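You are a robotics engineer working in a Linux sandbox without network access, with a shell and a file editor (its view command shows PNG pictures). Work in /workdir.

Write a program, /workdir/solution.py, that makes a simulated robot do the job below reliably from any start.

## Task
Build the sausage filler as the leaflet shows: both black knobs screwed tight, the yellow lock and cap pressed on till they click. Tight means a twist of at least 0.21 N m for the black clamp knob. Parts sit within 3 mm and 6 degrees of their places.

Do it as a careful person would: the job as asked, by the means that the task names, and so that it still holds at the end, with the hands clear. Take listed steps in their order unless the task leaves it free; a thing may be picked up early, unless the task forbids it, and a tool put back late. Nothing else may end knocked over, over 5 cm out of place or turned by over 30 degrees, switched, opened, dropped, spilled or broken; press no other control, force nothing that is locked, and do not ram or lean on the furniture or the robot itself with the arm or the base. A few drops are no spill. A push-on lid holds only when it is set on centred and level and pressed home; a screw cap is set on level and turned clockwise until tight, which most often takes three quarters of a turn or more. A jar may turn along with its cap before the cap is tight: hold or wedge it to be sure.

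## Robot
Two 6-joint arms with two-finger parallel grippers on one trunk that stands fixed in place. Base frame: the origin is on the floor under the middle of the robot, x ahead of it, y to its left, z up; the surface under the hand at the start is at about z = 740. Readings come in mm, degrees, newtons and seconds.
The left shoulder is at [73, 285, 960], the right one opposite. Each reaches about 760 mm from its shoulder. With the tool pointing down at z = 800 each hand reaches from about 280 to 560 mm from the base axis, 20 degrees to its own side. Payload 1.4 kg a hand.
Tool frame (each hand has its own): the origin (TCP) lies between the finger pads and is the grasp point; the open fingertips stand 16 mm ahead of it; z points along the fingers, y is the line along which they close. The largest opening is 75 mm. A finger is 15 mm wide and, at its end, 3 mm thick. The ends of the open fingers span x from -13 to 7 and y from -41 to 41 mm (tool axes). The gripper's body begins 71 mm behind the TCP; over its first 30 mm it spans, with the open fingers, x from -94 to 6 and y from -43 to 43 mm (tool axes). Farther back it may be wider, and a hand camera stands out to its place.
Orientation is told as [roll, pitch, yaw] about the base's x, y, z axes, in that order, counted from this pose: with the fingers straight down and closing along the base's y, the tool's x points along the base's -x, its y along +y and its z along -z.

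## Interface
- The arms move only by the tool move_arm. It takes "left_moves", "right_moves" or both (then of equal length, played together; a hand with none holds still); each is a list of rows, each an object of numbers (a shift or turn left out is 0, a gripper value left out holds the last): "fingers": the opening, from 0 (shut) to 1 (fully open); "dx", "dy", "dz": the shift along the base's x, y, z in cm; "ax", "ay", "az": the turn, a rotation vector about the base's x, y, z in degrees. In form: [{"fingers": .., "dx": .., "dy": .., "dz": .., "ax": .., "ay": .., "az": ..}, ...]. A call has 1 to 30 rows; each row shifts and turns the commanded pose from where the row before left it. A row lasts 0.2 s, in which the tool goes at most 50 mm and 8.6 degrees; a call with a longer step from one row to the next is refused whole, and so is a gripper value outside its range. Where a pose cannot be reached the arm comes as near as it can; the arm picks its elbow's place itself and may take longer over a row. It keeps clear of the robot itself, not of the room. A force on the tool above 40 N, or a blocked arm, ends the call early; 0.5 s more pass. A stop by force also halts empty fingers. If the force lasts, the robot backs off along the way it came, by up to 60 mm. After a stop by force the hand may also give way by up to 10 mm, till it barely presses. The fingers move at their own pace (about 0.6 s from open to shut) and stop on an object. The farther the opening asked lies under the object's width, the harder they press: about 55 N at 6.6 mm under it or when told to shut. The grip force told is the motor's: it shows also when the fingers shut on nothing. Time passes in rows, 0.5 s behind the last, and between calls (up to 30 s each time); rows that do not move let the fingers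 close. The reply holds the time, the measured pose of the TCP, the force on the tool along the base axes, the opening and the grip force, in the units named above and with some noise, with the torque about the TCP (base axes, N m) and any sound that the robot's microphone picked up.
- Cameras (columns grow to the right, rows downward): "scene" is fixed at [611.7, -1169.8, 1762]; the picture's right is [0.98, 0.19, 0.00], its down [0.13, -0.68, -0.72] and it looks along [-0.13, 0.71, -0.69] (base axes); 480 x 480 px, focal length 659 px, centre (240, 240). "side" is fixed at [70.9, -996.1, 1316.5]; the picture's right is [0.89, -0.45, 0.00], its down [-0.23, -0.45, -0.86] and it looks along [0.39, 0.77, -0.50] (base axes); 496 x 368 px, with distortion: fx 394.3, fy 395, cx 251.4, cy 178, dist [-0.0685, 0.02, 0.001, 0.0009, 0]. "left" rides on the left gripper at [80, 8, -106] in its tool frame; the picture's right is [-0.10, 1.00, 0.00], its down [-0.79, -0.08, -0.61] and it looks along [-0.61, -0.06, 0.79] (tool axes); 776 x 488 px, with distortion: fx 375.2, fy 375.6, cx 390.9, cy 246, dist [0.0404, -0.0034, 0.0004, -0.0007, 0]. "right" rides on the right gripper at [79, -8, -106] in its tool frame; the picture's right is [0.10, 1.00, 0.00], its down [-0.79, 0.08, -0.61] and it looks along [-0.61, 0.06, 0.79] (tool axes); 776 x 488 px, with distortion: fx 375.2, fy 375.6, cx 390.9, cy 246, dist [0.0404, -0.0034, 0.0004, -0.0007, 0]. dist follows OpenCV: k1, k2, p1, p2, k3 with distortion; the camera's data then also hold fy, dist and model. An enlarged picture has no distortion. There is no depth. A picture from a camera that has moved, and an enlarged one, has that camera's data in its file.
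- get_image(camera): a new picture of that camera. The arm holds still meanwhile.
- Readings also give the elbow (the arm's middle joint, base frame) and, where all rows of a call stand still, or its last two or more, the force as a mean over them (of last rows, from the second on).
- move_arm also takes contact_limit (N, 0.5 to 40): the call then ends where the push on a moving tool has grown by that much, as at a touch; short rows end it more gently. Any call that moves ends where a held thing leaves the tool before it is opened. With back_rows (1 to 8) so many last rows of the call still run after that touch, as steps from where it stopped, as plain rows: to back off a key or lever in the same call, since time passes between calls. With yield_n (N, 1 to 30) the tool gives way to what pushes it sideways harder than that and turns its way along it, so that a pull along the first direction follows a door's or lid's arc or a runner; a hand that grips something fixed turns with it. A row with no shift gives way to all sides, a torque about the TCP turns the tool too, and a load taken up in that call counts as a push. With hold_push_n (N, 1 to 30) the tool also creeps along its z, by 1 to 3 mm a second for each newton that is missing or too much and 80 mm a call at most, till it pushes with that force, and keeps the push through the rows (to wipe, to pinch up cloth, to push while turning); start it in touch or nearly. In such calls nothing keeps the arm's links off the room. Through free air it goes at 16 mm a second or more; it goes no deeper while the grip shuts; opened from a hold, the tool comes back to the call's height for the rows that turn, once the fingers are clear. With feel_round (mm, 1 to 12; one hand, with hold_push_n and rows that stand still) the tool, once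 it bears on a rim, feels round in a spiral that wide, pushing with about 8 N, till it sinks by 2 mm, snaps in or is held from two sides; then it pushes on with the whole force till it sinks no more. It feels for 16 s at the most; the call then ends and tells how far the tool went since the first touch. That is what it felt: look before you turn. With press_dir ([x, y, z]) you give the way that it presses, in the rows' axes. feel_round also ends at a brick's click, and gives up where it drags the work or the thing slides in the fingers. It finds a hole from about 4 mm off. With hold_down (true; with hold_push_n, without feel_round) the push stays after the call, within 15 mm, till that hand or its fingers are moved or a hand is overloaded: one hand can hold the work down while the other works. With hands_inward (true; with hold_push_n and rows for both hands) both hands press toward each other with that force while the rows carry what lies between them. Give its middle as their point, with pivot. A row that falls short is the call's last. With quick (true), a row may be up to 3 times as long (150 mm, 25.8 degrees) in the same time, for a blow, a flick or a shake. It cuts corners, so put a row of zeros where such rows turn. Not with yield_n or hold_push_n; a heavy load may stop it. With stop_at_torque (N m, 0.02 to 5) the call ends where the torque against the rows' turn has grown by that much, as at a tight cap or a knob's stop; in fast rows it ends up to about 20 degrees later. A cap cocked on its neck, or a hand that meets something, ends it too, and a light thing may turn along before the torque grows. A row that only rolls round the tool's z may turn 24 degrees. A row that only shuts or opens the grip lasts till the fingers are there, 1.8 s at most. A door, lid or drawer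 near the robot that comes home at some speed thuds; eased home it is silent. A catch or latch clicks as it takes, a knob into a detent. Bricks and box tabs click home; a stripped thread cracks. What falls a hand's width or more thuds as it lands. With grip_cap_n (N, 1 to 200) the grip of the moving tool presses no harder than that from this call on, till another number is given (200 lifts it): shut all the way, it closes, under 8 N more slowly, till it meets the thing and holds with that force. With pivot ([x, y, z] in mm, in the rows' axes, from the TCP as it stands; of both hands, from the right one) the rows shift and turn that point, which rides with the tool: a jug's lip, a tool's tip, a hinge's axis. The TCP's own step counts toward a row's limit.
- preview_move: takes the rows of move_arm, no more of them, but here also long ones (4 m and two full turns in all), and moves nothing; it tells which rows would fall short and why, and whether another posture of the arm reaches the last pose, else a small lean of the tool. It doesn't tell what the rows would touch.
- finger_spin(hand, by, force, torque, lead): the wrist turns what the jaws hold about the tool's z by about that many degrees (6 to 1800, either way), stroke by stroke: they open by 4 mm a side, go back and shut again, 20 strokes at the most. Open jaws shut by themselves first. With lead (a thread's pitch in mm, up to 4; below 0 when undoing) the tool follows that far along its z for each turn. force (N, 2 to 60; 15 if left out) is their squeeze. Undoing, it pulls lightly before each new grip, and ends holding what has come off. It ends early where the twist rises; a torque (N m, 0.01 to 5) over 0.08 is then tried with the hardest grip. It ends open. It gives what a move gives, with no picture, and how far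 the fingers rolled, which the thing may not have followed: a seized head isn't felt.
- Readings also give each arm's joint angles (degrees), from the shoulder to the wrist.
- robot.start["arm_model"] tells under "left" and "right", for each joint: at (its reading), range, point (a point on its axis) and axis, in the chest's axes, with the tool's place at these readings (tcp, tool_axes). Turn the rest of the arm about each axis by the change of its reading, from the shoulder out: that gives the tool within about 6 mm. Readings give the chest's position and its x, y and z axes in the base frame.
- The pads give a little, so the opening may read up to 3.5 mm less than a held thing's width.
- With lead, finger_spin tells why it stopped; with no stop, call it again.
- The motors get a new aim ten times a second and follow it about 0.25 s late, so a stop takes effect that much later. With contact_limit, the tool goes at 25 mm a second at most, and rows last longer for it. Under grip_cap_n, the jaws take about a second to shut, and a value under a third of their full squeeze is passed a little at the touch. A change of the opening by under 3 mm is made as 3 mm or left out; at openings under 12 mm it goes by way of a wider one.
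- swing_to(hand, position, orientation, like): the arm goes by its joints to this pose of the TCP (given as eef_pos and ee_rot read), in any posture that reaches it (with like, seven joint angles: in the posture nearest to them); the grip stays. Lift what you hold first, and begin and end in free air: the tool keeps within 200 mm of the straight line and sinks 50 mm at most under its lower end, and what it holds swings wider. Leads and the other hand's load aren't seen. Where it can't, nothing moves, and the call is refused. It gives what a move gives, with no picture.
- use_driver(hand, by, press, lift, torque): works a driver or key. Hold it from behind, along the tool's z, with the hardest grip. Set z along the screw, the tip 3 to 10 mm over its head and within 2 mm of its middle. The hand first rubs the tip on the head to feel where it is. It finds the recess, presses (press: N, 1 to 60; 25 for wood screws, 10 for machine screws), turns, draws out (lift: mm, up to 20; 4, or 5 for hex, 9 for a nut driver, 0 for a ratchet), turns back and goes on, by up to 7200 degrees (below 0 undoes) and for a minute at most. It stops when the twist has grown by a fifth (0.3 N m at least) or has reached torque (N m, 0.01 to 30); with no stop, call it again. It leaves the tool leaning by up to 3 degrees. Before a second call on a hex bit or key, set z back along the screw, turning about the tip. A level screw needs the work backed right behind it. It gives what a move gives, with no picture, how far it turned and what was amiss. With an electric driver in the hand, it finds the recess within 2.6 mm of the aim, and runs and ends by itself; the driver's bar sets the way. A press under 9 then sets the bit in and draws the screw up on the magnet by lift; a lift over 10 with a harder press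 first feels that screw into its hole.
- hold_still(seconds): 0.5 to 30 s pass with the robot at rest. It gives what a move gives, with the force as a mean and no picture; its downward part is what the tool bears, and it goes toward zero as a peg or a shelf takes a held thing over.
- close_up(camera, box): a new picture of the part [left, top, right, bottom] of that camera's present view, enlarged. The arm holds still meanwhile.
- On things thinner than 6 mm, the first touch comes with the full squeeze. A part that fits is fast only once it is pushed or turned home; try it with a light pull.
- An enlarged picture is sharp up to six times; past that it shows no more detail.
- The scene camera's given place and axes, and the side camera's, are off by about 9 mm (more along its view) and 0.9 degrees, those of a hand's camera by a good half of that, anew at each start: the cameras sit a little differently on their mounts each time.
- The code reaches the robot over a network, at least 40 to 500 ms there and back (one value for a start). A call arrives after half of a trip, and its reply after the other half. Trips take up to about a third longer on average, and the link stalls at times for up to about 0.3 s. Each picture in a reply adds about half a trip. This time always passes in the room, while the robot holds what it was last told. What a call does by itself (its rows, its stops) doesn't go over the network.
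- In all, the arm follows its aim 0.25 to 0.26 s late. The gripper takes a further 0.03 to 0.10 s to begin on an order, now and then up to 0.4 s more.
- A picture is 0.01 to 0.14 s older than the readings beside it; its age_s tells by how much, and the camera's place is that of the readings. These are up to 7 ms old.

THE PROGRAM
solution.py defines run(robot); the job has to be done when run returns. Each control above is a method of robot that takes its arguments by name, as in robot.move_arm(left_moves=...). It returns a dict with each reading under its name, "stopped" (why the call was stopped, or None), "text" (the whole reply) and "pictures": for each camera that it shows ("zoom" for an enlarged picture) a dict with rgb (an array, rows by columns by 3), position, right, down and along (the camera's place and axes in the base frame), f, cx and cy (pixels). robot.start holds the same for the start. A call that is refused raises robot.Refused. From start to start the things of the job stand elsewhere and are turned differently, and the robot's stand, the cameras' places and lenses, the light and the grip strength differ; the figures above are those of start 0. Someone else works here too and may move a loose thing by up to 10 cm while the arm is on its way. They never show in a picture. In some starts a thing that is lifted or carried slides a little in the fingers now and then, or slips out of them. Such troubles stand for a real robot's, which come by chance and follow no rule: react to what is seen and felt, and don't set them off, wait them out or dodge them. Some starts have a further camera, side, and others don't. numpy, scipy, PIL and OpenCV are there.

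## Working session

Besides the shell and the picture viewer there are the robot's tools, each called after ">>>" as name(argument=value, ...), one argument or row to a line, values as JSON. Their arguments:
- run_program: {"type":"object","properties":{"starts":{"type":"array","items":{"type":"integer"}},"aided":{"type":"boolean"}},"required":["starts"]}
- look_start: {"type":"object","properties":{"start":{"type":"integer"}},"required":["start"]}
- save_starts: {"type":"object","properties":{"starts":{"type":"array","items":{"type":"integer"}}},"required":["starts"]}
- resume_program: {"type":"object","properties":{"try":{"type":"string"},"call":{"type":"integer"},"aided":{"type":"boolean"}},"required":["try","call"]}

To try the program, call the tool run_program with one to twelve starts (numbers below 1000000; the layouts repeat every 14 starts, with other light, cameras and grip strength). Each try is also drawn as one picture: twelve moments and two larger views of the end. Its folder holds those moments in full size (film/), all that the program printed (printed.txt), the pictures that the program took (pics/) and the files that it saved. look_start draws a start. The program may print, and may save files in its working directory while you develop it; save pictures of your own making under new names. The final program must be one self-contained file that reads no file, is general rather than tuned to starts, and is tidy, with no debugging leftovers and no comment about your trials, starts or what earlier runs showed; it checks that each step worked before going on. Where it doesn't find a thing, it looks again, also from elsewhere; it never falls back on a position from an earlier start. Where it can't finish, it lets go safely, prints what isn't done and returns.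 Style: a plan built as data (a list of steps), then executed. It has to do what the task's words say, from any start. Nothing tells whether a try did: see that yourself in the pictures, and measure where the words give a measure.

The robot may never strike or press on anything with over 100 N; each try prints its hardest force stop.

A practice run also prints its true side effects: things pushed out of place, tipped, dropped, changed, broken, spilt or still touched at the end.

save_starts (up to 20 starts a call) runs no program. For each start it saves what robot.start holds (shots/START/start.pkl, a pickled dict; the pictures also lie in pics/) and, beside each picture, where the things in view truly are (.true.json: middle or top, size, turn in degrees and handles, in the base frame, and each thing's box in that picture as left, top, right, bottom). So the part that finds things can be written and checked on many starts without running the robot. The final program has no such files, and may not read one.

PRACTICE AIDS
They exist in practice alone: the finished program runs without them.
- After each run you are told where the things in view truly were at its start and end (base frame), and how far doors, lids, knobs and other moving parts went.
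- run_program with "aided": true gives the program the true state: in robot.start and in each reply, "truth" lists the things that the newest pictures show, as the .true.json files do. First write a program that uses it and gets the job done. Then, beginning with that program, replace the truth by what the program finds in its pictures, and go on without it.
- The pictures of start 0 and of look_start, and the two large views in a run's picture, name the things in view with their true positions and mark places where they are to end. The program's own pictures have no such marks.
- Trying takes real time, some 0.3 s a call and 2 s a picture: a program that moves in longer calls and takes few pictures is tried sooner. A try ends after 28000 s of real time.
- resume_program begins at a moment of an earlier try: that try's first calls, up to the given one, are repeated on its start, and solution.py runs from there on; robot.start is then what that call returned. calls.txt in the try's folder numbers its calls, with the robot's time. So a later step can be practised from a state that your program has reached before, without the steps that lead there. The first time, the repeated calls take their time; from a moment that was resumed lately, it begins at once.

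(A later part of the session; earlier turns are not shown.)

```bash
cd /workdir; cat src/l_planning.py
```

```text
# ---------------------------------------------------------------- keeping clear

LINK_RADIUS = 44.0
HAND_MARGINS = np.r_[np.tile(np.interp(FINGER_POINTS[:, 2], (-60, -5), (6, 1)), 2), np.full(len(HOUSING_POINTS), 7.0)]
TABLE_MARGINS = np.r_[np.tile(np.interp(FINGER_POINTS[:, 2], (-50, 0), (4, -2.5)), 2), np.zeros(len(HOUSING_POINTS))]


def link_points(arm, joints):
    """Points on the axes of the upper arm, the forearm, the wrist and its motor."""
    places = carry(arm.root, chain(arm.side, joints)[1])
    shares = [np.linspace(0, 1, count + 1)[1:, None] for count in (8, 8, 3, 3)]
    links = [places[..., k:k + 1, :] * (1 - share) + places[..., k + 1:k + 2, :] * share for k, share in enumerate(shares)]
    return np.concatenate(links, -2)[..., 3:, :]


class Limb:
    """An arm and its load, standing still, as a thing to keep clear of."""

    def __init__(self, arm, rise=0.0):
        self.links = link_points(arm, arm.joints) + rise * UP
        bodies = [Body(HOUSING, arm.tool), *arm.hand()[:2], *filter(None, [arm.held])]
        self.bodies = [Body(body.shape, shift(z=rise) @ body.at) for body in bodies]

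    def gaps(self, points):
        gaps = np.min([body.gaps(points) for body in self.bodies], 0)
        near = ((points > self.links.min(0) - 120) & (points < self.links.max(0) + 120)).all(1)
        away = np.linalg.norm(points[near, None] - self.links, axis=2).min(1) - LINK_RADIUS
        gaps[near] = np.minimum(gaps[near], away)
        return gaps - 10


def clearance(arm, joints, opening, obstacles, load=None):
    """How much room, beyond the least that it needs, the arm has in each of these postures."""
    joints = np.atleast_2d(joints)
    own = hand_skin(opening) if load is None else np.vstack([hand_skin(opening), load])
    tools, links = arm.tools(joints), link_points(arm, joints)
    points = np.concatenate([own @ tools[:, :3, :3].transpose(0, 2, 1) + tools[:, None, :3, 3], links], 1)
    rest = np.r_[np.zeros(len(own) - len(HAND_MARGINS)), np.full(links.shape[1], LINK_RADIUS + 5)]
    gaps = np.min([thing.gaps(points.reshape(-1, 3)) for thing in (Body(STAND, np.eye(4)), *obstacles)], 0)
    return np.minimum(gaps.reshape(len(joints), -1) - np.r_[HAND_MARGINS, rest],
                      points[..., 2] - TABLE - np.r_[TABLE_MARGINS, rest]).min(1)


def strain(arm, joints):
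    """How awkward postures are for fine work; without end where they cannot be taken."""
    room, joints = headroom(joints), np.nan_to_num(joints)
    tools, places = chain(arm.side, joints)
    radius = np.linalg.norm((tools[..., :3, 3] - arm.shoulder)[..., :2], axis=-1)
    cost = (5 / np.maximum(room, 1) + ((joints[..., 4] - 90) / 45) ** 2 + (joints[..., 5] / 110) ** 2
            + (radius / 520) ** 4 + (210 / np.maximum(radius, 1)) ** 4)
    clear = STAND.distance(places[..., 2:, :]).min(-1) > LINK_RADIUS + 12
    return np.where((room > 2.5) & clear, cost, np.inf)


def straight(arm, start, goal, step=6.0):
    """The joints along a straight line between two poses of the tool."""
    move = between(start, goal)
    count = int(max(norm(move[:3]) / step, norm(move[3:]) / 3)) + 2
    return arm.solve(np.array([nudged(start, share * move) for share in np.linspace(0, 1, count)]))


def route(arm, goal, obstacles, margin=16.0):
    """Postures through which the arm gets to the goal with room to spare; None if there is no way."""
    load = None if arm.held is None else carry(arm.grip, arm.held.shape.skin[:350])
    ends = np.array([arm.joints, goal])
    end_tools, end_room = arm.tools(ends), clearance(arm, ends, arm.opening, obstacles, load)

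    def passable(a, b):
        joints = np.linspace(a, b, int(np.abs(b - a).max() / 1.5) + 2)
        for some in (joints[::6], joints):
            away = np.linalg.norm(arm.tools(some)[:, None, :3, 3] - end_tools[:, :3, 3], axis=2)
            need = np.minimum(margin, (end_room - 3 + 0.1 * away).min(1))
            if (clearance(arm, some, arm.opening, obstacles, load) < need).any():
                return False
        return True

    if passable(*ends):
        return list(ends)
    nodes = [*ends]
    for tool, joints in zip(end_tools, ends):
        for rise, back, tilt in itertools.product((45, 100, 170, 240), (0, 70, 150), (0, 14)):
            own = turn("z", -arm.side * joints[0])[:3, :3]
            nodes.append(arm.solve(nudged(tool, np.r_[own @ (-back, 0, rise), own @ (0, -tilt, 0)])))
    for _ in range(40):
        swing = -arm.side * CHANCE.uniform(ends[:, 0].min() - 12, ends[:, 0].max() + 12)
        nodes.append(arm.posture(swing, *CHANCE.uniform((230, 0, 0, 880), (560, 45, 0, 1120))))
        nodes[-1][5] = CHANCE.uniform(*np.sort(ends[:, 5]))
    nodes = np.array(nodes[2:])[np.isfinite(strain(arm, np.array(nodes[2:])))]
    nodes = np.vstack([ends, nodes[clearance(arm, nodes, arm.opening, obstacles, load) > 0.6 * margin]])
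    costs = np.linalg.norm((nodes[:, None] - nodes) * (1, 1, 0.8, 0.7, 0.7, 0.5), axis=2) + 15
    checked = {(0, 1)}
    costs[0, 1] = costs[1, 0] = np.inf
    for _ in range(250):
        before, way = dijkstra(costs, indices=1, return_predecessors=True)[1], [0]
        while before[way[-1]] >= 0:
            way.append(before[way[-1]])
        if len(way) == 1:
            return None
        for a, b in zip(way, way[1:]):
            if (a, b) not in checked and not passable(nodes[a], nodes[b]):
                costs[a, b] = costs[b, a] = np.inf
                break
            checked.add((a, b))
        else:
            return list(nodes[way])
    return None


def watch_posts(watcher, arm, scene, spot, sink):
    """Postures, best first, from which the watcher's camera sees the arm's work at a spot and leaves it room."""
    choices = vantages(watcher, spot, (190, 560), (0, 65), 6000)
    rays = (watcher.tools(choices) @ watcher.mount)[:, :3, 3] - spot
    own, away = (arm.tool @ arm.mount)[:2, 3] - spot[:2], np.linalg.norm(rays, axis=1)
    alike = rays[:, :2] @ own / norm(own) / np.linalg.norm(rays[:, :2], axis=1)
    costs = away / 250 + alike ** 2 + ((rays[:, 2] / away - 0.55) / 0.3) ** 2 + 0.15 * strain(watcher, choices)
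    limbs = [Limb(arm, rise) for rise in (-sink, 0, 30)]
    things = [scene.base, *scene.parts]
    marks = [arm.held.skin[:40]] if arm.held else []
    marks.append(np.vstack([thing.skin for thing in (scene.base, *scene.built)]))
    marks[-1] = marks[-1][np.argsort(np.linalg.norm(marks[-1] - spot, axis=1))[:400:10]]
    posts = []
    for k in np.argsort(costs)[:240]:
        if len(posts) < 25 and clearance(watcher, choices[k], 0, [*scene.obstacles(), *limbs])[0] > 22:
            hidden = [np.any([body.hides(spot + rays[k], points) for body in (*limbs[1].bodies, *things)], 0).mean()
                      for points in marks]
            posts.append((costs[k] + 3 * sum(hidden), k))
    return [choices[k] for _, k in sorted(posts)]


# ---------------------------------------------------------------- choosing how to hold a part

HOVER = 40.0


@dataclass
class Move:
    """How a part goes from one place to another: both poses are those on which the grip lies."""
    arm: Arm
    grip: Grip
    source: np.ndarray
    goal: np.ndarray
    cost: float


def freed(grip):
    """The fingers' gap that lets go of a part."""
    return min(grip.width + np.clip(grip.opening - grip.width, -12, 12), WIDEST)


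def hold_costs(arm, grips, poses, rise):
    """The strain of each grip on each pose, there and lifted."""
    tools = poses[None] @ np.array([grip.tool for grip in grips])[:, None]
    return (strain(arm, arm.solve(tools)) + strain(arm, arm.solve(shift(z=rise) @ tools))) / 2


def has_room(arm, tool, opening, rise, obstacles):
    """Whether the hand can come straight down to this pose."""
    joints = arm.solve(np.array([shift(z=z) @ tool for z in spaced(0, rise, 14)]))
    return all(clearance(arm, some, opening, obstacles).min() > 0 for some in (joints[:1], joints[1:]))


def plan_move(arms, part, goal, rise, obstacles, later, rough=False, effort=260):
    """The easiest way for one arm to take a part among the obstacles and to set it down among the later ones."""
    kind = part.kind
    grips = [grip for grip in kind.grips if rough or not grip.rough]
    sources, goals = part.at @ kind.symmetry, goal @ kind.symmetry
    options = []
    for arm in arms:
        taking, setting = hold_costs(arm, grips, sources, HOVER), 1.5 * hold_costs(arm, grips, goals, rise)
        options += [(grip.cost + a.min() + b.min(), arm, grip, a, b) for grip, a, b in zip(grips, taking, setting)]
    best, checks = None, itertools.count()

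    def easiest(arm, grip, poses, costs, opening, rise, obstacles):
        for k in np.argsort(costs):
            tool = poses[k] @ grip.tool
            if (np.isfinite(costs[k]) and next(checks) < effort and has_room(arm, tool, opening, rise, obstacles)
                    and has_room(arm, tool, grip.width, 1, [thing for thing in obstacles if thing is not part])):
                return poses[k], costs[k]
        return None, np.inf

    for least, arm, grip, taking, setting in sorted(options, key=lambda option: option[0]):
        if least >= (best.cost if best else np.inf):
            break
        source, first = easiest(arm, grip, sources, taking, grip.opening, HOVER, obstacles)
        if source is not None:
            target, second = easiest(arm, grip, goals, setting, freed(grip), rise, later)
            if grip.cost + first + second < (best.cost if best else np.inf):
                best = Move(arm, grip, source, target, grip.cost + first + second)
    return best


def parking_places(scene, part, taken, count=400):
    """Poses at which a part would lie free on the table, outside the cells that are taken."""
    for body in scene.bodies(part):
        taken = taken | footprint(body, 8 + 0.25 * (body.skin[:, 2].max() - TABLE))
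    room = np.minimum(scene.room, distance_map(~taken))
    outline = carry(part.kind.lying, part.shape.skin[:80])
    spots = GROUND[(room > 30) & (GROUND[..., 0] > 240) & (GROUND[..., 0] < 620) & (np.abs(GROUND[..., 1]) < 600)]
    places = [shift(*spot) @ turn("z", CHANCE.uniform(0, 360)) for spot in CHANCE.permutation(spots)[:count]]
    places = [(on_map(room, carry(place, outline)).min(), place @ part.kind.lying) for place in places]
    return [(25 / free, place) for free, place in places if free > 18]


def plan_parking(arms, scene, part, taken, obstacles, seat=None, rise=0.0):
    """A way to lay a part on a free spot; if it has a seat, on one from where it can be brought there."""
    kind, later = part.kind, scene.obstacles(part)
    sources, fine = part.at @ kind.symmetry, [grip for grip in kind.grips if not grip.rough]
    takers = [(arm, grip, grip.cost + costs.min()) for arm in arms
              for grip, costs in zip(kind.grips, hold_costs(arm, kind.grips, sources, HOVER))
              if np.isfinite(costs.min()) and any(has_room(arm, sources[k] @ grip.tool, grip.opening, HOVER, obstacles)
                                                  for k in np.argsort(costs)[:8] if np.isfinite(costs[k]))]
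    takers = sorted(takers, key=lambda taker: taker[2])[:24]
    if not takers:
        return None
    seating = {arm: 0 if seat is None else hold_costs(arm, fine, seat @ kind.symmetry, rise).min(1) for arm in arms}
    choices = []
    for cost, place in parking_places(scene, part, taken)[:120]:
        poses = place @ kind.symmetry[::len(kind.symmetry) // 8 + 1]
        for arm in {taker[0] for taker in takers}:
            grips, costs = zip(*(taker[1:] for taker in takers if taker[0] is arm))
            there = (hold_costs(arm, grips, poses, HOVER).min(1) + costs).min()
            if np.isfinite(there):
                onward = min((hold_costs(other, fine, poses, HOVER).min(1) + seating[other]).min() for other in arms)
                choices.append((cost + there + onward + norm((place - part.at)[:3, 3]) / 400, place))
    for cost, place in sorted(choices, key=lambda choice: choice[0])[:10]:
        parked = Part(kind, place)
        onward = seat is None or plan_move(arms, parked, seat, rise, [*later, parked], later)
        move = np.isfinite(cost) and onward and plan_move(arms, part, place, HOVER, obstacles, later, True)
        if move:
            return move
    return None


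# ---------------------------------------------------------------- choosing where the base goes

PLATE = np.vstack([np.c_[spaced(-95, 95, 12), np.full(17, y)] for y in (-70, -5, 60)]
                  + [np.c_[np.full(12, x), spaced(-70, 60, 12)] for x in (-95, 95)])
SPOUT = np.c_[np.zeros(6), np.linspace(-80, -160, 6)]
SWAY = 95.0


def placed(states, points):
    """Points of the base on the table for states (x, y, yaw) of the base."""
    return np.asarray(points, float) @ turns(2, states[..., 2])[..., :2, :2].swapaxes(-1, -2) + states[..., None, :2]


def state_pose(states):
    poses = np.zeros(states.shape[:-1] + (4, 4))
    poses[..., :3, :3], poses[..., :2, 3], poses[..., 2:, 3] = turns(2, states[..., 2]), states[..., :2], (TABLE, 1)
    return poses


def drawn(states, rods, pulls, steps=12):
    """The states that the base passes when one of its rods is drawn straight across the table."""
    passed = []
    for _ in range(steps):
        lever = rods[:, None] * ROD_X * turns(2, states[:, 2])[:, :2, 0]
        across = lever[:, ::-1] * (-1, 1)
        spin = (across * pulls).sum(1) / steps / (SWAY ** 2 + ROD_X ** 2)
        states = states + np.c_[pulls / steps - spin[:, None] * across, np.degrees(spin)]
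        passed.append(states)
    return np.array(passed)


def bench_costs(arms, states):
    """How awkward the work is with the base in these states."""
    poses = state_pose(states)[:, None]

    def least(tools):
        return np.min([strain(arm, arm.solve(poses @ np.array(tools))).min(1) for arm in arms], 0)

    cost = least([hand_at((0, -59, 85), heading, 61) for heading in (90, -90)])
    cost += least([hand_at((0, 0, 325), heading, tilt) for heading in range(0, 360, 30) for tilt in (18, 30)])
    for rod in placed(states, [(ROD_X, 0), (-ROD_X, 0)]).swapaxes(0, 1):
        radius = np.min([np.linalg.norm(rod - arm.shoulder[:2], axis=1) for arm in arms], 0)
        cost += (np.maximum(radius - 375, 0) / 14) ** 2 + (np.maximum(245 - radius, 0) / 14) ** 2
        cost += (np.maximum(275 - rod[:, 0], 0) / 14) ** 2
    return cost


def plan_draws(arms, scene, count=5000):
    """Ways to draw the base to a better place, best first: (rod, pull, parts in the way, cells swept)."""
    start = np.r_[scene.base.at[:2, 3], bearing(scene.base.at[:, 0])]
    states, stages = np.tile(start, (count, 1)), []
    least = min(12, on_map(scene.room, placed(start, PLATE)).min() - 2)
    costs, fine = np.zeros(count), np.ones(count, bool)
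    rooms = [distance_map(~footprint(part, 0)) for part in scene.loose]
    spare = [min(12, on_map(room, placed(start, PLATE)).min() - 3) for room in rooms]
    touched = np.zeros((count, len(rooms)), bool)
    for stage in range(2):
        rods = CHANCE.choice((-1, 1), count)
        hitch = states[:, :2] + rods[:, None] * ROD_X * turns(2, states[:, 2])[:, :2, 0]
        pulls = CHANCE.uniform((250, -330), (480, 330), (count, 2)) - hitch
        pulls *= (CHANCE.uniform(0.2, 1.2, count).clip(0, 1) * (stage == 0 or CHANCE.random(count) < 0.6))[:, None]
        passed = drawn(states, rods, pulls)
        length = np.linalg.norm(pulls, axis=1)
        reach = [np.array([np.linalg.norm(spot - arm.shoulder[:2], axis=1) for spot in (hitch, hitch + pulls)])
                 for arm in arms]
        fine &= (length == 0) | np.any([((radii > 290) & (radii < 680)).all(0) for radii in reach], 0) & (length < 300)
        plates = placed(passed, PLATE)
        fine &= on_map(scene.room, plates).min((0, 2)) > least
        for k, room in enumerate(rooms):
            touched[fine, k] |= on_map(room, plates[:, fine]).min((0, 2)) < spare[k]
        costs += (length > 0) * 1.5 + length / 300
        states = passed[-1]
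        stages.append((rods, pulls, passed))
    fine = np.flatnonzero(fine)
    costs = costs[fine] + bench_costs(arms, states[fine]) + 2.0 * touched[fine].sum(1)
    idle, plans = bench_costs(arms, start[None])[0], []
    for cost, k in sorted(zip(costs, fine))[:40]:
        if cost < idle - 1:
            passed = np.vstack([start, *(passed[:, k] for _, _, passed in stages)])
            swept = np.zeros(CELLS[::-1], np.uint8)
            for plate in placed(passed, np.vstack([PLATE, SPOUT])):
                cv2.fillConvexPoly(swept, cv2.convexHull(np.rint((plate - CORNER) / CELL).astype(np.int32)), 1)
            plans.append(Draw(stages[0][0][k], stages[0][1][k], state_pose(passed[:13:4]),
                              [part for part, hit in zip(scene.loose, touched[k]) if hit], morph(swept, cv2.MORPH_DILATE, 11), cost))
    return plans


@dataclass
class Draw:
    """One pull on a rod: the poses that the base passes, the parts in its way, and the cells that it will sweep."""
    rod: int
    pull: np.ndarray
    poses: np.ndarray
    in_the_way: list
    swept: np.ndarray
    cost: float


def plan_hitch(arms, draw, obstacles):
    """The arm and the tool's poses for a draw: before the rod, on it, at the pull's end, and clear again."""
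    options = []
    rods = [carry(at, (draw.rod * ROD_X, 0, 0)) for at in draw.poses]
    for arm, skew, tilt, height in itertools.product(arms, range(-60, 61, 15), (56, 64), (85, 100, 115)):
        tools = [hand_at(rod + height * UP, bearing(rod - arm.shoulder) + skew, tilt) @ shift(z=-7) for rod in rods]
        away = [shift(*-42 * tool[:2, 2] / norm(tool[:2, 2])) @ tool for tool in (tools[0], tools[-1])]
        tools = np.array([away[0], *tools, away[1]])
        options.append((strain(arm, arm.solve(tools)).mean() + (height - 85) / 40, arm, tools))
    for cost, arm, tools in sorted(options, key=lambda option: option[0]):
        checks = zip(arm.solve(tools), [draw.poses[0], *draw.poses, draw.poses[-1]])
        if np.isfinite(cost) and all(clearance(arm, joints, 30, [*obstacles, Body(BASE, at)])[0] > 0 for joints, at in checks):
            return arm, tools
    return None
```

```bash
cd /workdir; cat src/m_skills.py src/n_plan.py
```

```text
# ---------------------------------------------------------------- looking closely

def refit(views, body, others, reach, guesses=(), level=False):
    """Corrects a body's pose, or one of some further guesses at it, that may be off by the reach.

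    Gives the support of its edges, and their number.
    """
    view, tries = views[-1], []
    for guess in (body.at, *guesses):
        start = Body(body.shape, guess)
        ray = start.middle - view.eye
        for step in [np.zeros(3), *slide(view, start, others, reach)[:3]]:
            trial = Body(body.shape, shift(*step - level * ray * step[2] / ray[2]) @ guess, body.slack)
            support, count = fit(views, [trial], others, (3, 1.5, 0.7, 0.5))[0]
            tries.append((support * count / (count + 12) - 0.006 * norm((trial.at - body.at)[:3, 3]), support, count, trial.at))
    _, support, count, body.at = max(tries, key=lambda item: item[0])
    return support, count


def borne_out(support, count):
    """Whether so much support of so many edges is more than chance would give."""
    return support > 0.33 + 12 / (count + 18)


def nearest_turn(kind, at, wanted):
    """Of the poses that look like this one, the one that is turned most like the wanted one."""
    if kind.symmetry is ROUND:
        return at @ turn("z", bearing((inverse(at) @ wanted)[:, 0]))
    return min(at @ kind.symmetry, key=lambda other: norm(between(other, wanted)[3:]))


def box(body, margin):
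    return carry(body.at, around(body.shape.middle, (body.shape.high - body.shape.low) / 2 + margin))


class Setback(Exception):
    """Something did not go as meant; the step may be tried again."""


# ---------------------------------------------------------------- the work

class Builder:
    """Does the steps of the plan."""

    def __init__(self, robot):
        self.rig, self.scene, self.watcher = Rig(robot), None, None
        self.arms = self.rig.arms

    def do(self, step):
        getattr(self, step.action)(step)

    # ---- getting about

    def drive(self, arm, goal):
        """Brings an arm to these joint angles round all that is in its way. Tells whether there is such a way."""
        for margin, pace in ((16, 26 if arm.held else 34), (4, 14)):
            way = route(arm, goal, [*self.scene.obstacles(arm.held), Limb(self.rig.other(arm))], margin)
            if way and not self.rig.follow({arm: joined(*way)}, pace):
                raise Setback(f"the {arm.name} hand was stopped on its way")
            if way:
                return True
        return False

    def travel(self, arm, goal):
        """Brings an arm to these joint angles, the other one out of its way first."""
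        other, self.watcher = self.rig.other(arm), None
        for mover, target in ((other, rest_posture(other)), (arm, goal)):
            if np.abs(mover.joints - target).max() > (5 if mover is other else 0.5) and not self.drive(mover, target):
                raise Setback(f"there is no free way for the {mover.name} hand")

    def spread(self, arm, gap):
        """Sets the gap of the empty fingers, after drawing back if they lack the room."""
        if abs(gap - arm.opening) > 3:
            if min(clearance(arm, arm.joints, opening, self.scene.obstacles())[0]
                   for opening in np.linspace(arm.opening, gap, 8)) < 8:
                self.travel(arm, rest_posture(arm))
            self.rig.fingers(arm, gap)

    def glide(self, arm, tool, pace=10.0, **options):
        """Moves the tool along a straight line. Tells whether the move ran to its end."""
        path = straight(arm, arm.tool, tool)
        if headroom(path).min() < -1.5:
            raise Setback(f"the {arm.name} hand cannot reach there")
        return self.rig.follow({arm: path}, pace, **options)

    def rise(self, arm, height, pace=10.0):
        """Lifts the tool straight up, as far as the arm allows."""
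        path = arm.solve(np.array([shift(z=z) @ arm.tool for z in spaced(0, height, 5)]))
        path = path[np.minimum.accumulate(headroom(path)) > min(headroom(path[0]) - 0.5, 1)]
        return len(path) < 2 or self.rig.follow({arm: path}, pace, free=False)

    def settle(self, arm, tool, point, tolerance, tries=6):
        """Corrects the joints' stick and slip till a point of the tool stands over its goal."""
        for _ in range(tries):
            miss, twist = carry(tool, point) - carry(arm.tool, point), between(arm.tool, tool)[3:]
            coarse = norm(miss) > 2.5 or abs(miss[2]) > 1.8 or norm(twist[:2]) > 1.3
            if not coarse and norm(miss[:2]) < tolerance and abs(twist[2]) < 0.9:
                return
            goal = arm.solve(tool)
            if not coarse and abs(twist[2]) < 0.9:
                rates, goal = arm.rates(arm.joints, point)[3:5], arm.joints
                goal[3:5] += np.linalg.solve(rates[:, :2] @ rates[:, :2].T + 0.3 * np.eye(2), rates[:, :2] @ miss[:2])
            if not self.rig.follow({arm: np.array([arm.joints, goal])}, 5) or norm(arm.force) > 25:
                raise Setback(f"the {arm.name} hand meets something")

    # ---- seeing

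    def survey(self, step):
        """Learns the arms' errors and finds all things."""
        measure_cameras(self.rig)
        for offset in (0, 12):
            shots = sweep(self.rig, offset)
            spot = spot_base(shots)
            if spot is not None:
                self.scene = Scene(calibrate_on_base(self.rig, spot))
                self.scene.take_in(shots)
                return
        raise Failed("the base is not to be seen")

    def sight(self, arm, part, views, reach):
        """Adds a close view of a lying part and corrects its pose. Tells whether it is there."""
        views.append(self.rig.look(arm, box(part, reach)))
        guesses = [part.at @ turn("z", spin) for spin in (22, 45, 67) if part.kind is PISTON and len(views) == 1]
        seen = Body(part.shape, part.at, (4, 4, 2, 0.06, 0.06, 8))
        found = borne_out(*refit(views, seen, self.scene.bodies(part), reach, guesses, True))
        if found:
            part.at = nearest_turn(part.kind, seen.at, part.at)
        return found

    def sight_held(self, arm, reach, view=None):
        """Corrects the held part's pose in the fingers. Tells whether it was made out."""
        view, back = copy.copy(view or self.rig.look(arm, box(arm.held, reach))), inverse(arm.tool)
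        view.camera = Body(None, arm.mount)
        others = [Body(body.shape, back @ body.at) for body in (*arm.hand(), *self.scene.bodies(arm.held))]
        seen = Body(arm.held.shape, arm.grip, (1.5, 0.5, 1.5, 1, 3, 1))
        guesses = [shift(z=10) @ turn("y", swing) @ shift(z=-10) @ arm.grip for swing in (-5, 5)]
        found = borne_out(*refit([view], seen, others, reach, guesses))
        if found:
            arm.hold(arm.held, arm.tool @ seen.at)
        return found

    def watch(self, arm, spot, sink):
        """Brings the other hand's camera to where it sees this hand's work, if there is such a place."""
        watcher = self.rig.other(arm)
        self.spread(watcher, 0)
        for post in watch_posts(watcher, arm, self.scene, carry(self.scene.base.at, spot), sink)[:4]:
            if self.drive(watcher, post):
                self.watcher = watcher
                return

    def compare(self, arm, part, spot, host=None):
        """Looks at the work and at a part by it, most closely round a spot, and corrects both poses.

        A host is a built-in part whose seat is corrected too. Tells whether all was made out.
        """
        scene, rig = self.scene, self.rig
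        close = around(carry(scene.base.at, spot), np.array([1, 1, 0.5]) * min(part.shape.reach + 8, 50))
        views = [rig.look(arm), rig.look(arm, close)]
        if part is arm.held:
            self.sight_held(arm, 4, views[part.shape.reach < 50])
        work, seen = scene.work(), Body(part.shape, part.at, (1, 1, 1, 1, 1, 1) if part is arm.held else (3, 3, 3, 3, 3, 4))
        others = [*arm.hand(), *(body for body in scene.loose if body is not part)]
        moved = copy.copy(work)
        support, count = refit(views[:1], moved, [seen, *others], 10)
        work.at = moved.at if support > 0.62 and count > 100 else work.at
        camera, step = Body(None, np.eye(4)), np.zeros(3)
        if self.watcher:
            far = [rig.look(self.watcher, np.vstack([box(scene.base, 0), box(part, 0)])), rig.look(self.watcher, close)]
            moved = Body(work.shape, work.at, (5, 5, 5, 0.4, 0.4, 0.7))
            refit(far[:1], moved, [seen, *others], 16)
            camera = far[0].camera = far[1].camera = Body(None, work.at @ inverse(moved.at) @ far[0].camera.at)
            moved = Body(part.shape, seen.at, (2, 2, 2, 1, 1, 1))
            refit(far, moved, [work, *others], 9)
            views, step, camera.slack = views + far, moved.middle - seen.middle, (5, 5, 5, 0.4, 0.4, 0.4)
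        starts, tries = (work.at, camera.at, seen.at), []
        for share in (0, 1) if norm(step) > 1 else (0,):
            work.at, camera.at = (shift(*(share - 1) * step) @ at for at in starts[:2])
            seen.at = shift(*share * step) @ starts[2]
            supports = fit(views, [work, seen], others, (3, 1.5, 0.8, 0.5))
            tries.append((supports[0][0] + supports[1][0], supports, work.at, seen.at, camera.at))
        _, supports, work.at, seen.at, camera.at = max(tries, key=lambda item: item[0])
        if not all(borne_out(*support) for support in supports):
            return False
        if host:
            work.shape, moved = scene.work(host).shape, Body(host.shape, work.at @ host.seat, (0.5, 0.5, 0.3, 0.3, 0.3, 2))
            if borne_out(*fit(views, [work, seen, moved], others, (2, 1, 0.5))[2]):
                host.seat = inverse(work.at) @ moved.at
        scene.move_base(work.at)
        if part is arm.held:
            arm.hold(part, seen.at)
        else:
            part.at = nearest_turn(part.kind, seen.at, part.at)
        return True

    # ---- taking and setting down

    def take(self, part, move):
        """Picks a part up. Tells whether it lay as the move expects; if not, the move has to be planned anew."""
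        arm, grip, views = move.arm, move.grip, []
        part.at = part.stance = move.source
        self.spread(arm, grip.opening)
        self.travel(arm, arm.solve(shift(z=HOVER) @ part.at @ grip.tool))
        if not self.sight(arm, part, views, 16):
            raise Setback(f"the {part.kind.name} is not where it was")
        change = between(move.source, part.at)
        if norm(change[:3]) > 12 or norm(change[3:]) > 7:
            part.lay(part.at)
            return False
        self.glide(arm, shift(z=16) @ part.at @ grip.tool)
        self.sight(arm, part, views, 5)
        self.settle(arm, shift(z=16) @ part.at @ grip.tool, np.zeros(3), 2.0, 2)
        self.glide(arm, part.at @ grip.tool, 6)
        self.settle(arm, part.at @ grip.tool, np.zeros(3), 2.2, 3)
        self.rig.fingers(arm, 0 if grip.opening > grip.width else grip.width + 12)
        if abs(arm.opening - grip.width + 1.5) > 4:
            raise Setback(f"the fingers missed the {part.kind.name}")
        slip = between(inverse(arm.tool) @ part.at, inverse(grip.tool)) * (0, 1, 0, 1, 0, 1)
        arm.hold(part, arm.tool @ nudged(inverse(arm.tool) @ part.at, slip))
        self.rise(arm, HOVER)
        if not self.sight_held(arm, 6) or abs(arm.opening - grip.width + 1.5) > 4:
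            raise Setback(f"the {part.kind.name} is not in the fingers")
        return True

    def let_go(self, arm, grip, height):
        arm.held = None
        self.glide(arm, arm.tool, free=False)
        self.rig.fingers(arm, freed(grip))
        self.rise(arm, height)

    def lay_down(self, move):
        arm = move.arm
        goal = move.goal @ move.grip.tool
        self.travel(arm, arm.solve(shift(z=HOVER) @ goal))
        self.glide(arm, shift(z=TABLE - 2 - carry(goal @ arm.grip, arm.held.shape.skin)[:, 2].min()) @ goal, 6, free=False)
        part = arm.held
        self.let_go(arm, move.grip, HOVER)
        part.at = part.stance = move.goal
        if not self.sight(arm, part, [], 16):
            raise Setback(f"the {part.kind.name} is not where it was laid")
        part.lay(part.at)

    def park(self, part, taken, seat=None, rise=0.0):
        for _ in range(3):
            move = plan_parking(self.arms, self.scene, part, taken, self.scene.obstacles(), seat, rise)
            if move is None:
                raise Setback(f"the {part.kind.name} cannot be moved")
            if self.take(part, move):
                return self.lay_down(move)
        raise Setback(f"the {part.kind.name} does not keep still")

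    def fetch(self, step):
        """Takes a part for a step in such a way that it can be built in. Gives the move."""
        scene, rise = self.scene, step.entries[0] + 14
        for _ in range(5):
            seat = scene.base.at @ shift(z=step.release) @ step.seat
            parts = [part for part in scene.loose if part.kind is step.kind]
            if not parts:
                raise Setback(f"the {step.kind.name} is not to be seen")
            moves = [(plan_move(self.arms, part, seat, rise, scene.obstacles(), scene.obstacles(part)), part) for part in parts]
            move, part = min(moves, key=lambda item: item[0].cost if item[0] else np.inf)
            if move is None:
                self.park(part, footprint(scene.base, 40), seat, rise)
            elif self.take(part, move):
                return move
        raise Setback(f"the {step.kind.name} cannot be taken")

    # ---- fitting

    def tool_for(self, arm, seat, height):
        return self.scene.base.at @ shift(z=height) @ seat @ inverse(arm.grip)

    def offset(self, part, seat):
        """Where a part is from its seat, in the base's axes."""
        return between(seat, inverse(self.scene.base.at) @ part.at)

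    def engage(self, arm, seat, entry, depth, host):
        """Sets the held part into an opening that begins at the entry's height; tries anew where it lands on the rim.

        Gives the seat, moved to where the host has the opening.
        """
        part, spot = arm.held, seat[:3, 3] + entry * UP
        for _ in range(10):
            if not self.compare(arm, part, spot, host) and not self.compare(arm, part, spot):
                raise Setback(f"the {part.kind.name} cannot be made out over the base")
            change = host.seat @ inverse(host.place) if host else np.eye(4)
            aim = nudged(seat, (*(carry(change, spot) - spot)[:2], 0, 0, 0, bearing(change[:, 0]) * (part.kind is WHEEL)))
            self.settle(arm, self.tool_for(arm, aim, entry + 2.5), arm.grip[:3, 3], 0.7)
            goal = self.tool_for(arm, aim, depth)
            for attempt in (lambda: self.glide(arm, goal, 2, free=False), lambda: self.rub(arm, goal)):
                attempt()
                offset = self.offset(part, aim)
                if offset[2] < max(entry - 3.5, depth + 1.5) and norm(offset[:2]) < 3:
                    return aim
            self.glide(arm, self.tool_for(arm, aim, entry + 4), 3, free=False)
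        raise Setback(f"the {part.kind.name} does not go in")

    def rub(self, arm, goal):
        """Pushes lightly towards the goal while circling round it."""
        angles, radii = np.linspace(0, 720, 17), 1.8 * np.sin(np.linspace(0, np.pi, 17)) ** 0.5
        path = arm.solve(np.array([shift(*carry(turn("z", a), (r, 0, 0))) @ goal for a, r in zip(angles, radii)]))
        self.rig.send({arm: arm.aims(path, -2 * UP)}, 3)

    def lower(self, arm, seat, height):
        """Slides the engaged part down to that height."""
        for push in (0, 3, 6, 9):
            aside = self.scene.base.at[:3, :2] @ self.offset(arm.held, seat)[:2]
            self.glide(arm, shift(*aside / 2) @ self.tool_for(arm, seat, height), 5, free=False, force=-push * UP)
            if self.offset(arm.held, seat)[2] < height + 2:
                return

    def insert(self, arm, step, seat):
        """Lowers the held part onto its seat."""
        spot = seat[:3, 3] + step.entries[0] * UP
        self.travel(arm, arm.solve(self.tool_for(arm, seat, step.entries[0] + 14)))
        self.sight_held(arm, 8)
        self.watch(arm, spot, step.entries[0] + 14)
        self.compare(arm, arm.held, spot)
        self.glide(arm, self.tool_for(arm, seat, step.entries[0] + 5), 4)
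        for entry, after, host in zip(step.entries, (*step.entries[1:], None), (*step.hosts, None, None)):
            floor = after + 3 if after else step.stop
            host = next((part for part in self.scene.built if part.kind is host), None)
            self.lower(arm, self.engage(arm, seat, entry, max(entry - 7, floor), host), floor)

    def fit_part(self, step):
        move = self.fetch(step)
        arm, seat = move.arm, shift(z=-step.release) @ inverse(self.scene.base.at) @ move.goal
        self.insert(arm, step, seat)
        part = arm.held
        self.let_go(arm, move.grip, 30)
        part.at = self.scene.base.at @ seat
        self.compare(arm, part, seat[:3, 3] + part.shape.high[2] * UP)
        part.place, part.seat = seat, inverse(self.scene.base.at) @ part.at


# ---------------------------------------------------------------- the plan

@dataclass
class Step:
    """A step of the leaflet: the part, its seat on the base, and the heights over it at which it has to find its way in."""
    action: str
    kind: Kind = None
    seat: np.ndarray = None
    entries: tuple = ()
    hosts: tuple = ()
    stop: float = 0.0

    @property
    def release(self):
        return max(self.stop, 2.5)


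PLAN = [
    Step("survey"),
    Step("fit_part", NOZZLE, shift(0, -56.5, 34) @ turn("x", 90), (43,)),
    Step("fit_part", LOCK, shift(0, -58.95, SOCKET_TOP), (7,), stop=2.0),
    Step("fit_part", RING, shift(z=CUP_FLOOR), (12,), stop=5.5),
    Step("fit_part", BARREL, shift(z=CUP_FLOOR + 4), (8,)),
    Step("fit_part", PISTON, shift(z=CUP_FLOOR + 4), (110,), (BARREL,)),
    Step("fit_part", BRIDGE, shift(z=169.2), (69, 43, 34), (PISTON, PISTON)),
    Step("fit_part", WASHER, shift(ROD_X, 0, 179), (24,)),
    Step("fit_part", WASHER, shift(-ROD_X, 0, 179), (24,)),
    Step("fit_part", KNOB, shift(ROD_X, 0, 183), (20,), stop=14.0),
    Step("fit_part", KNOB, shift(-ROD_X, 0, 183), (20,), stop=14.0),
    Step("fit_part", WHEEL, shift(z=212), (26, 16), (PISTON, PISTON)),
    Step("fit_part", CAP, shift(z=227), (11,), (PISTON,), 4.0),
]
```

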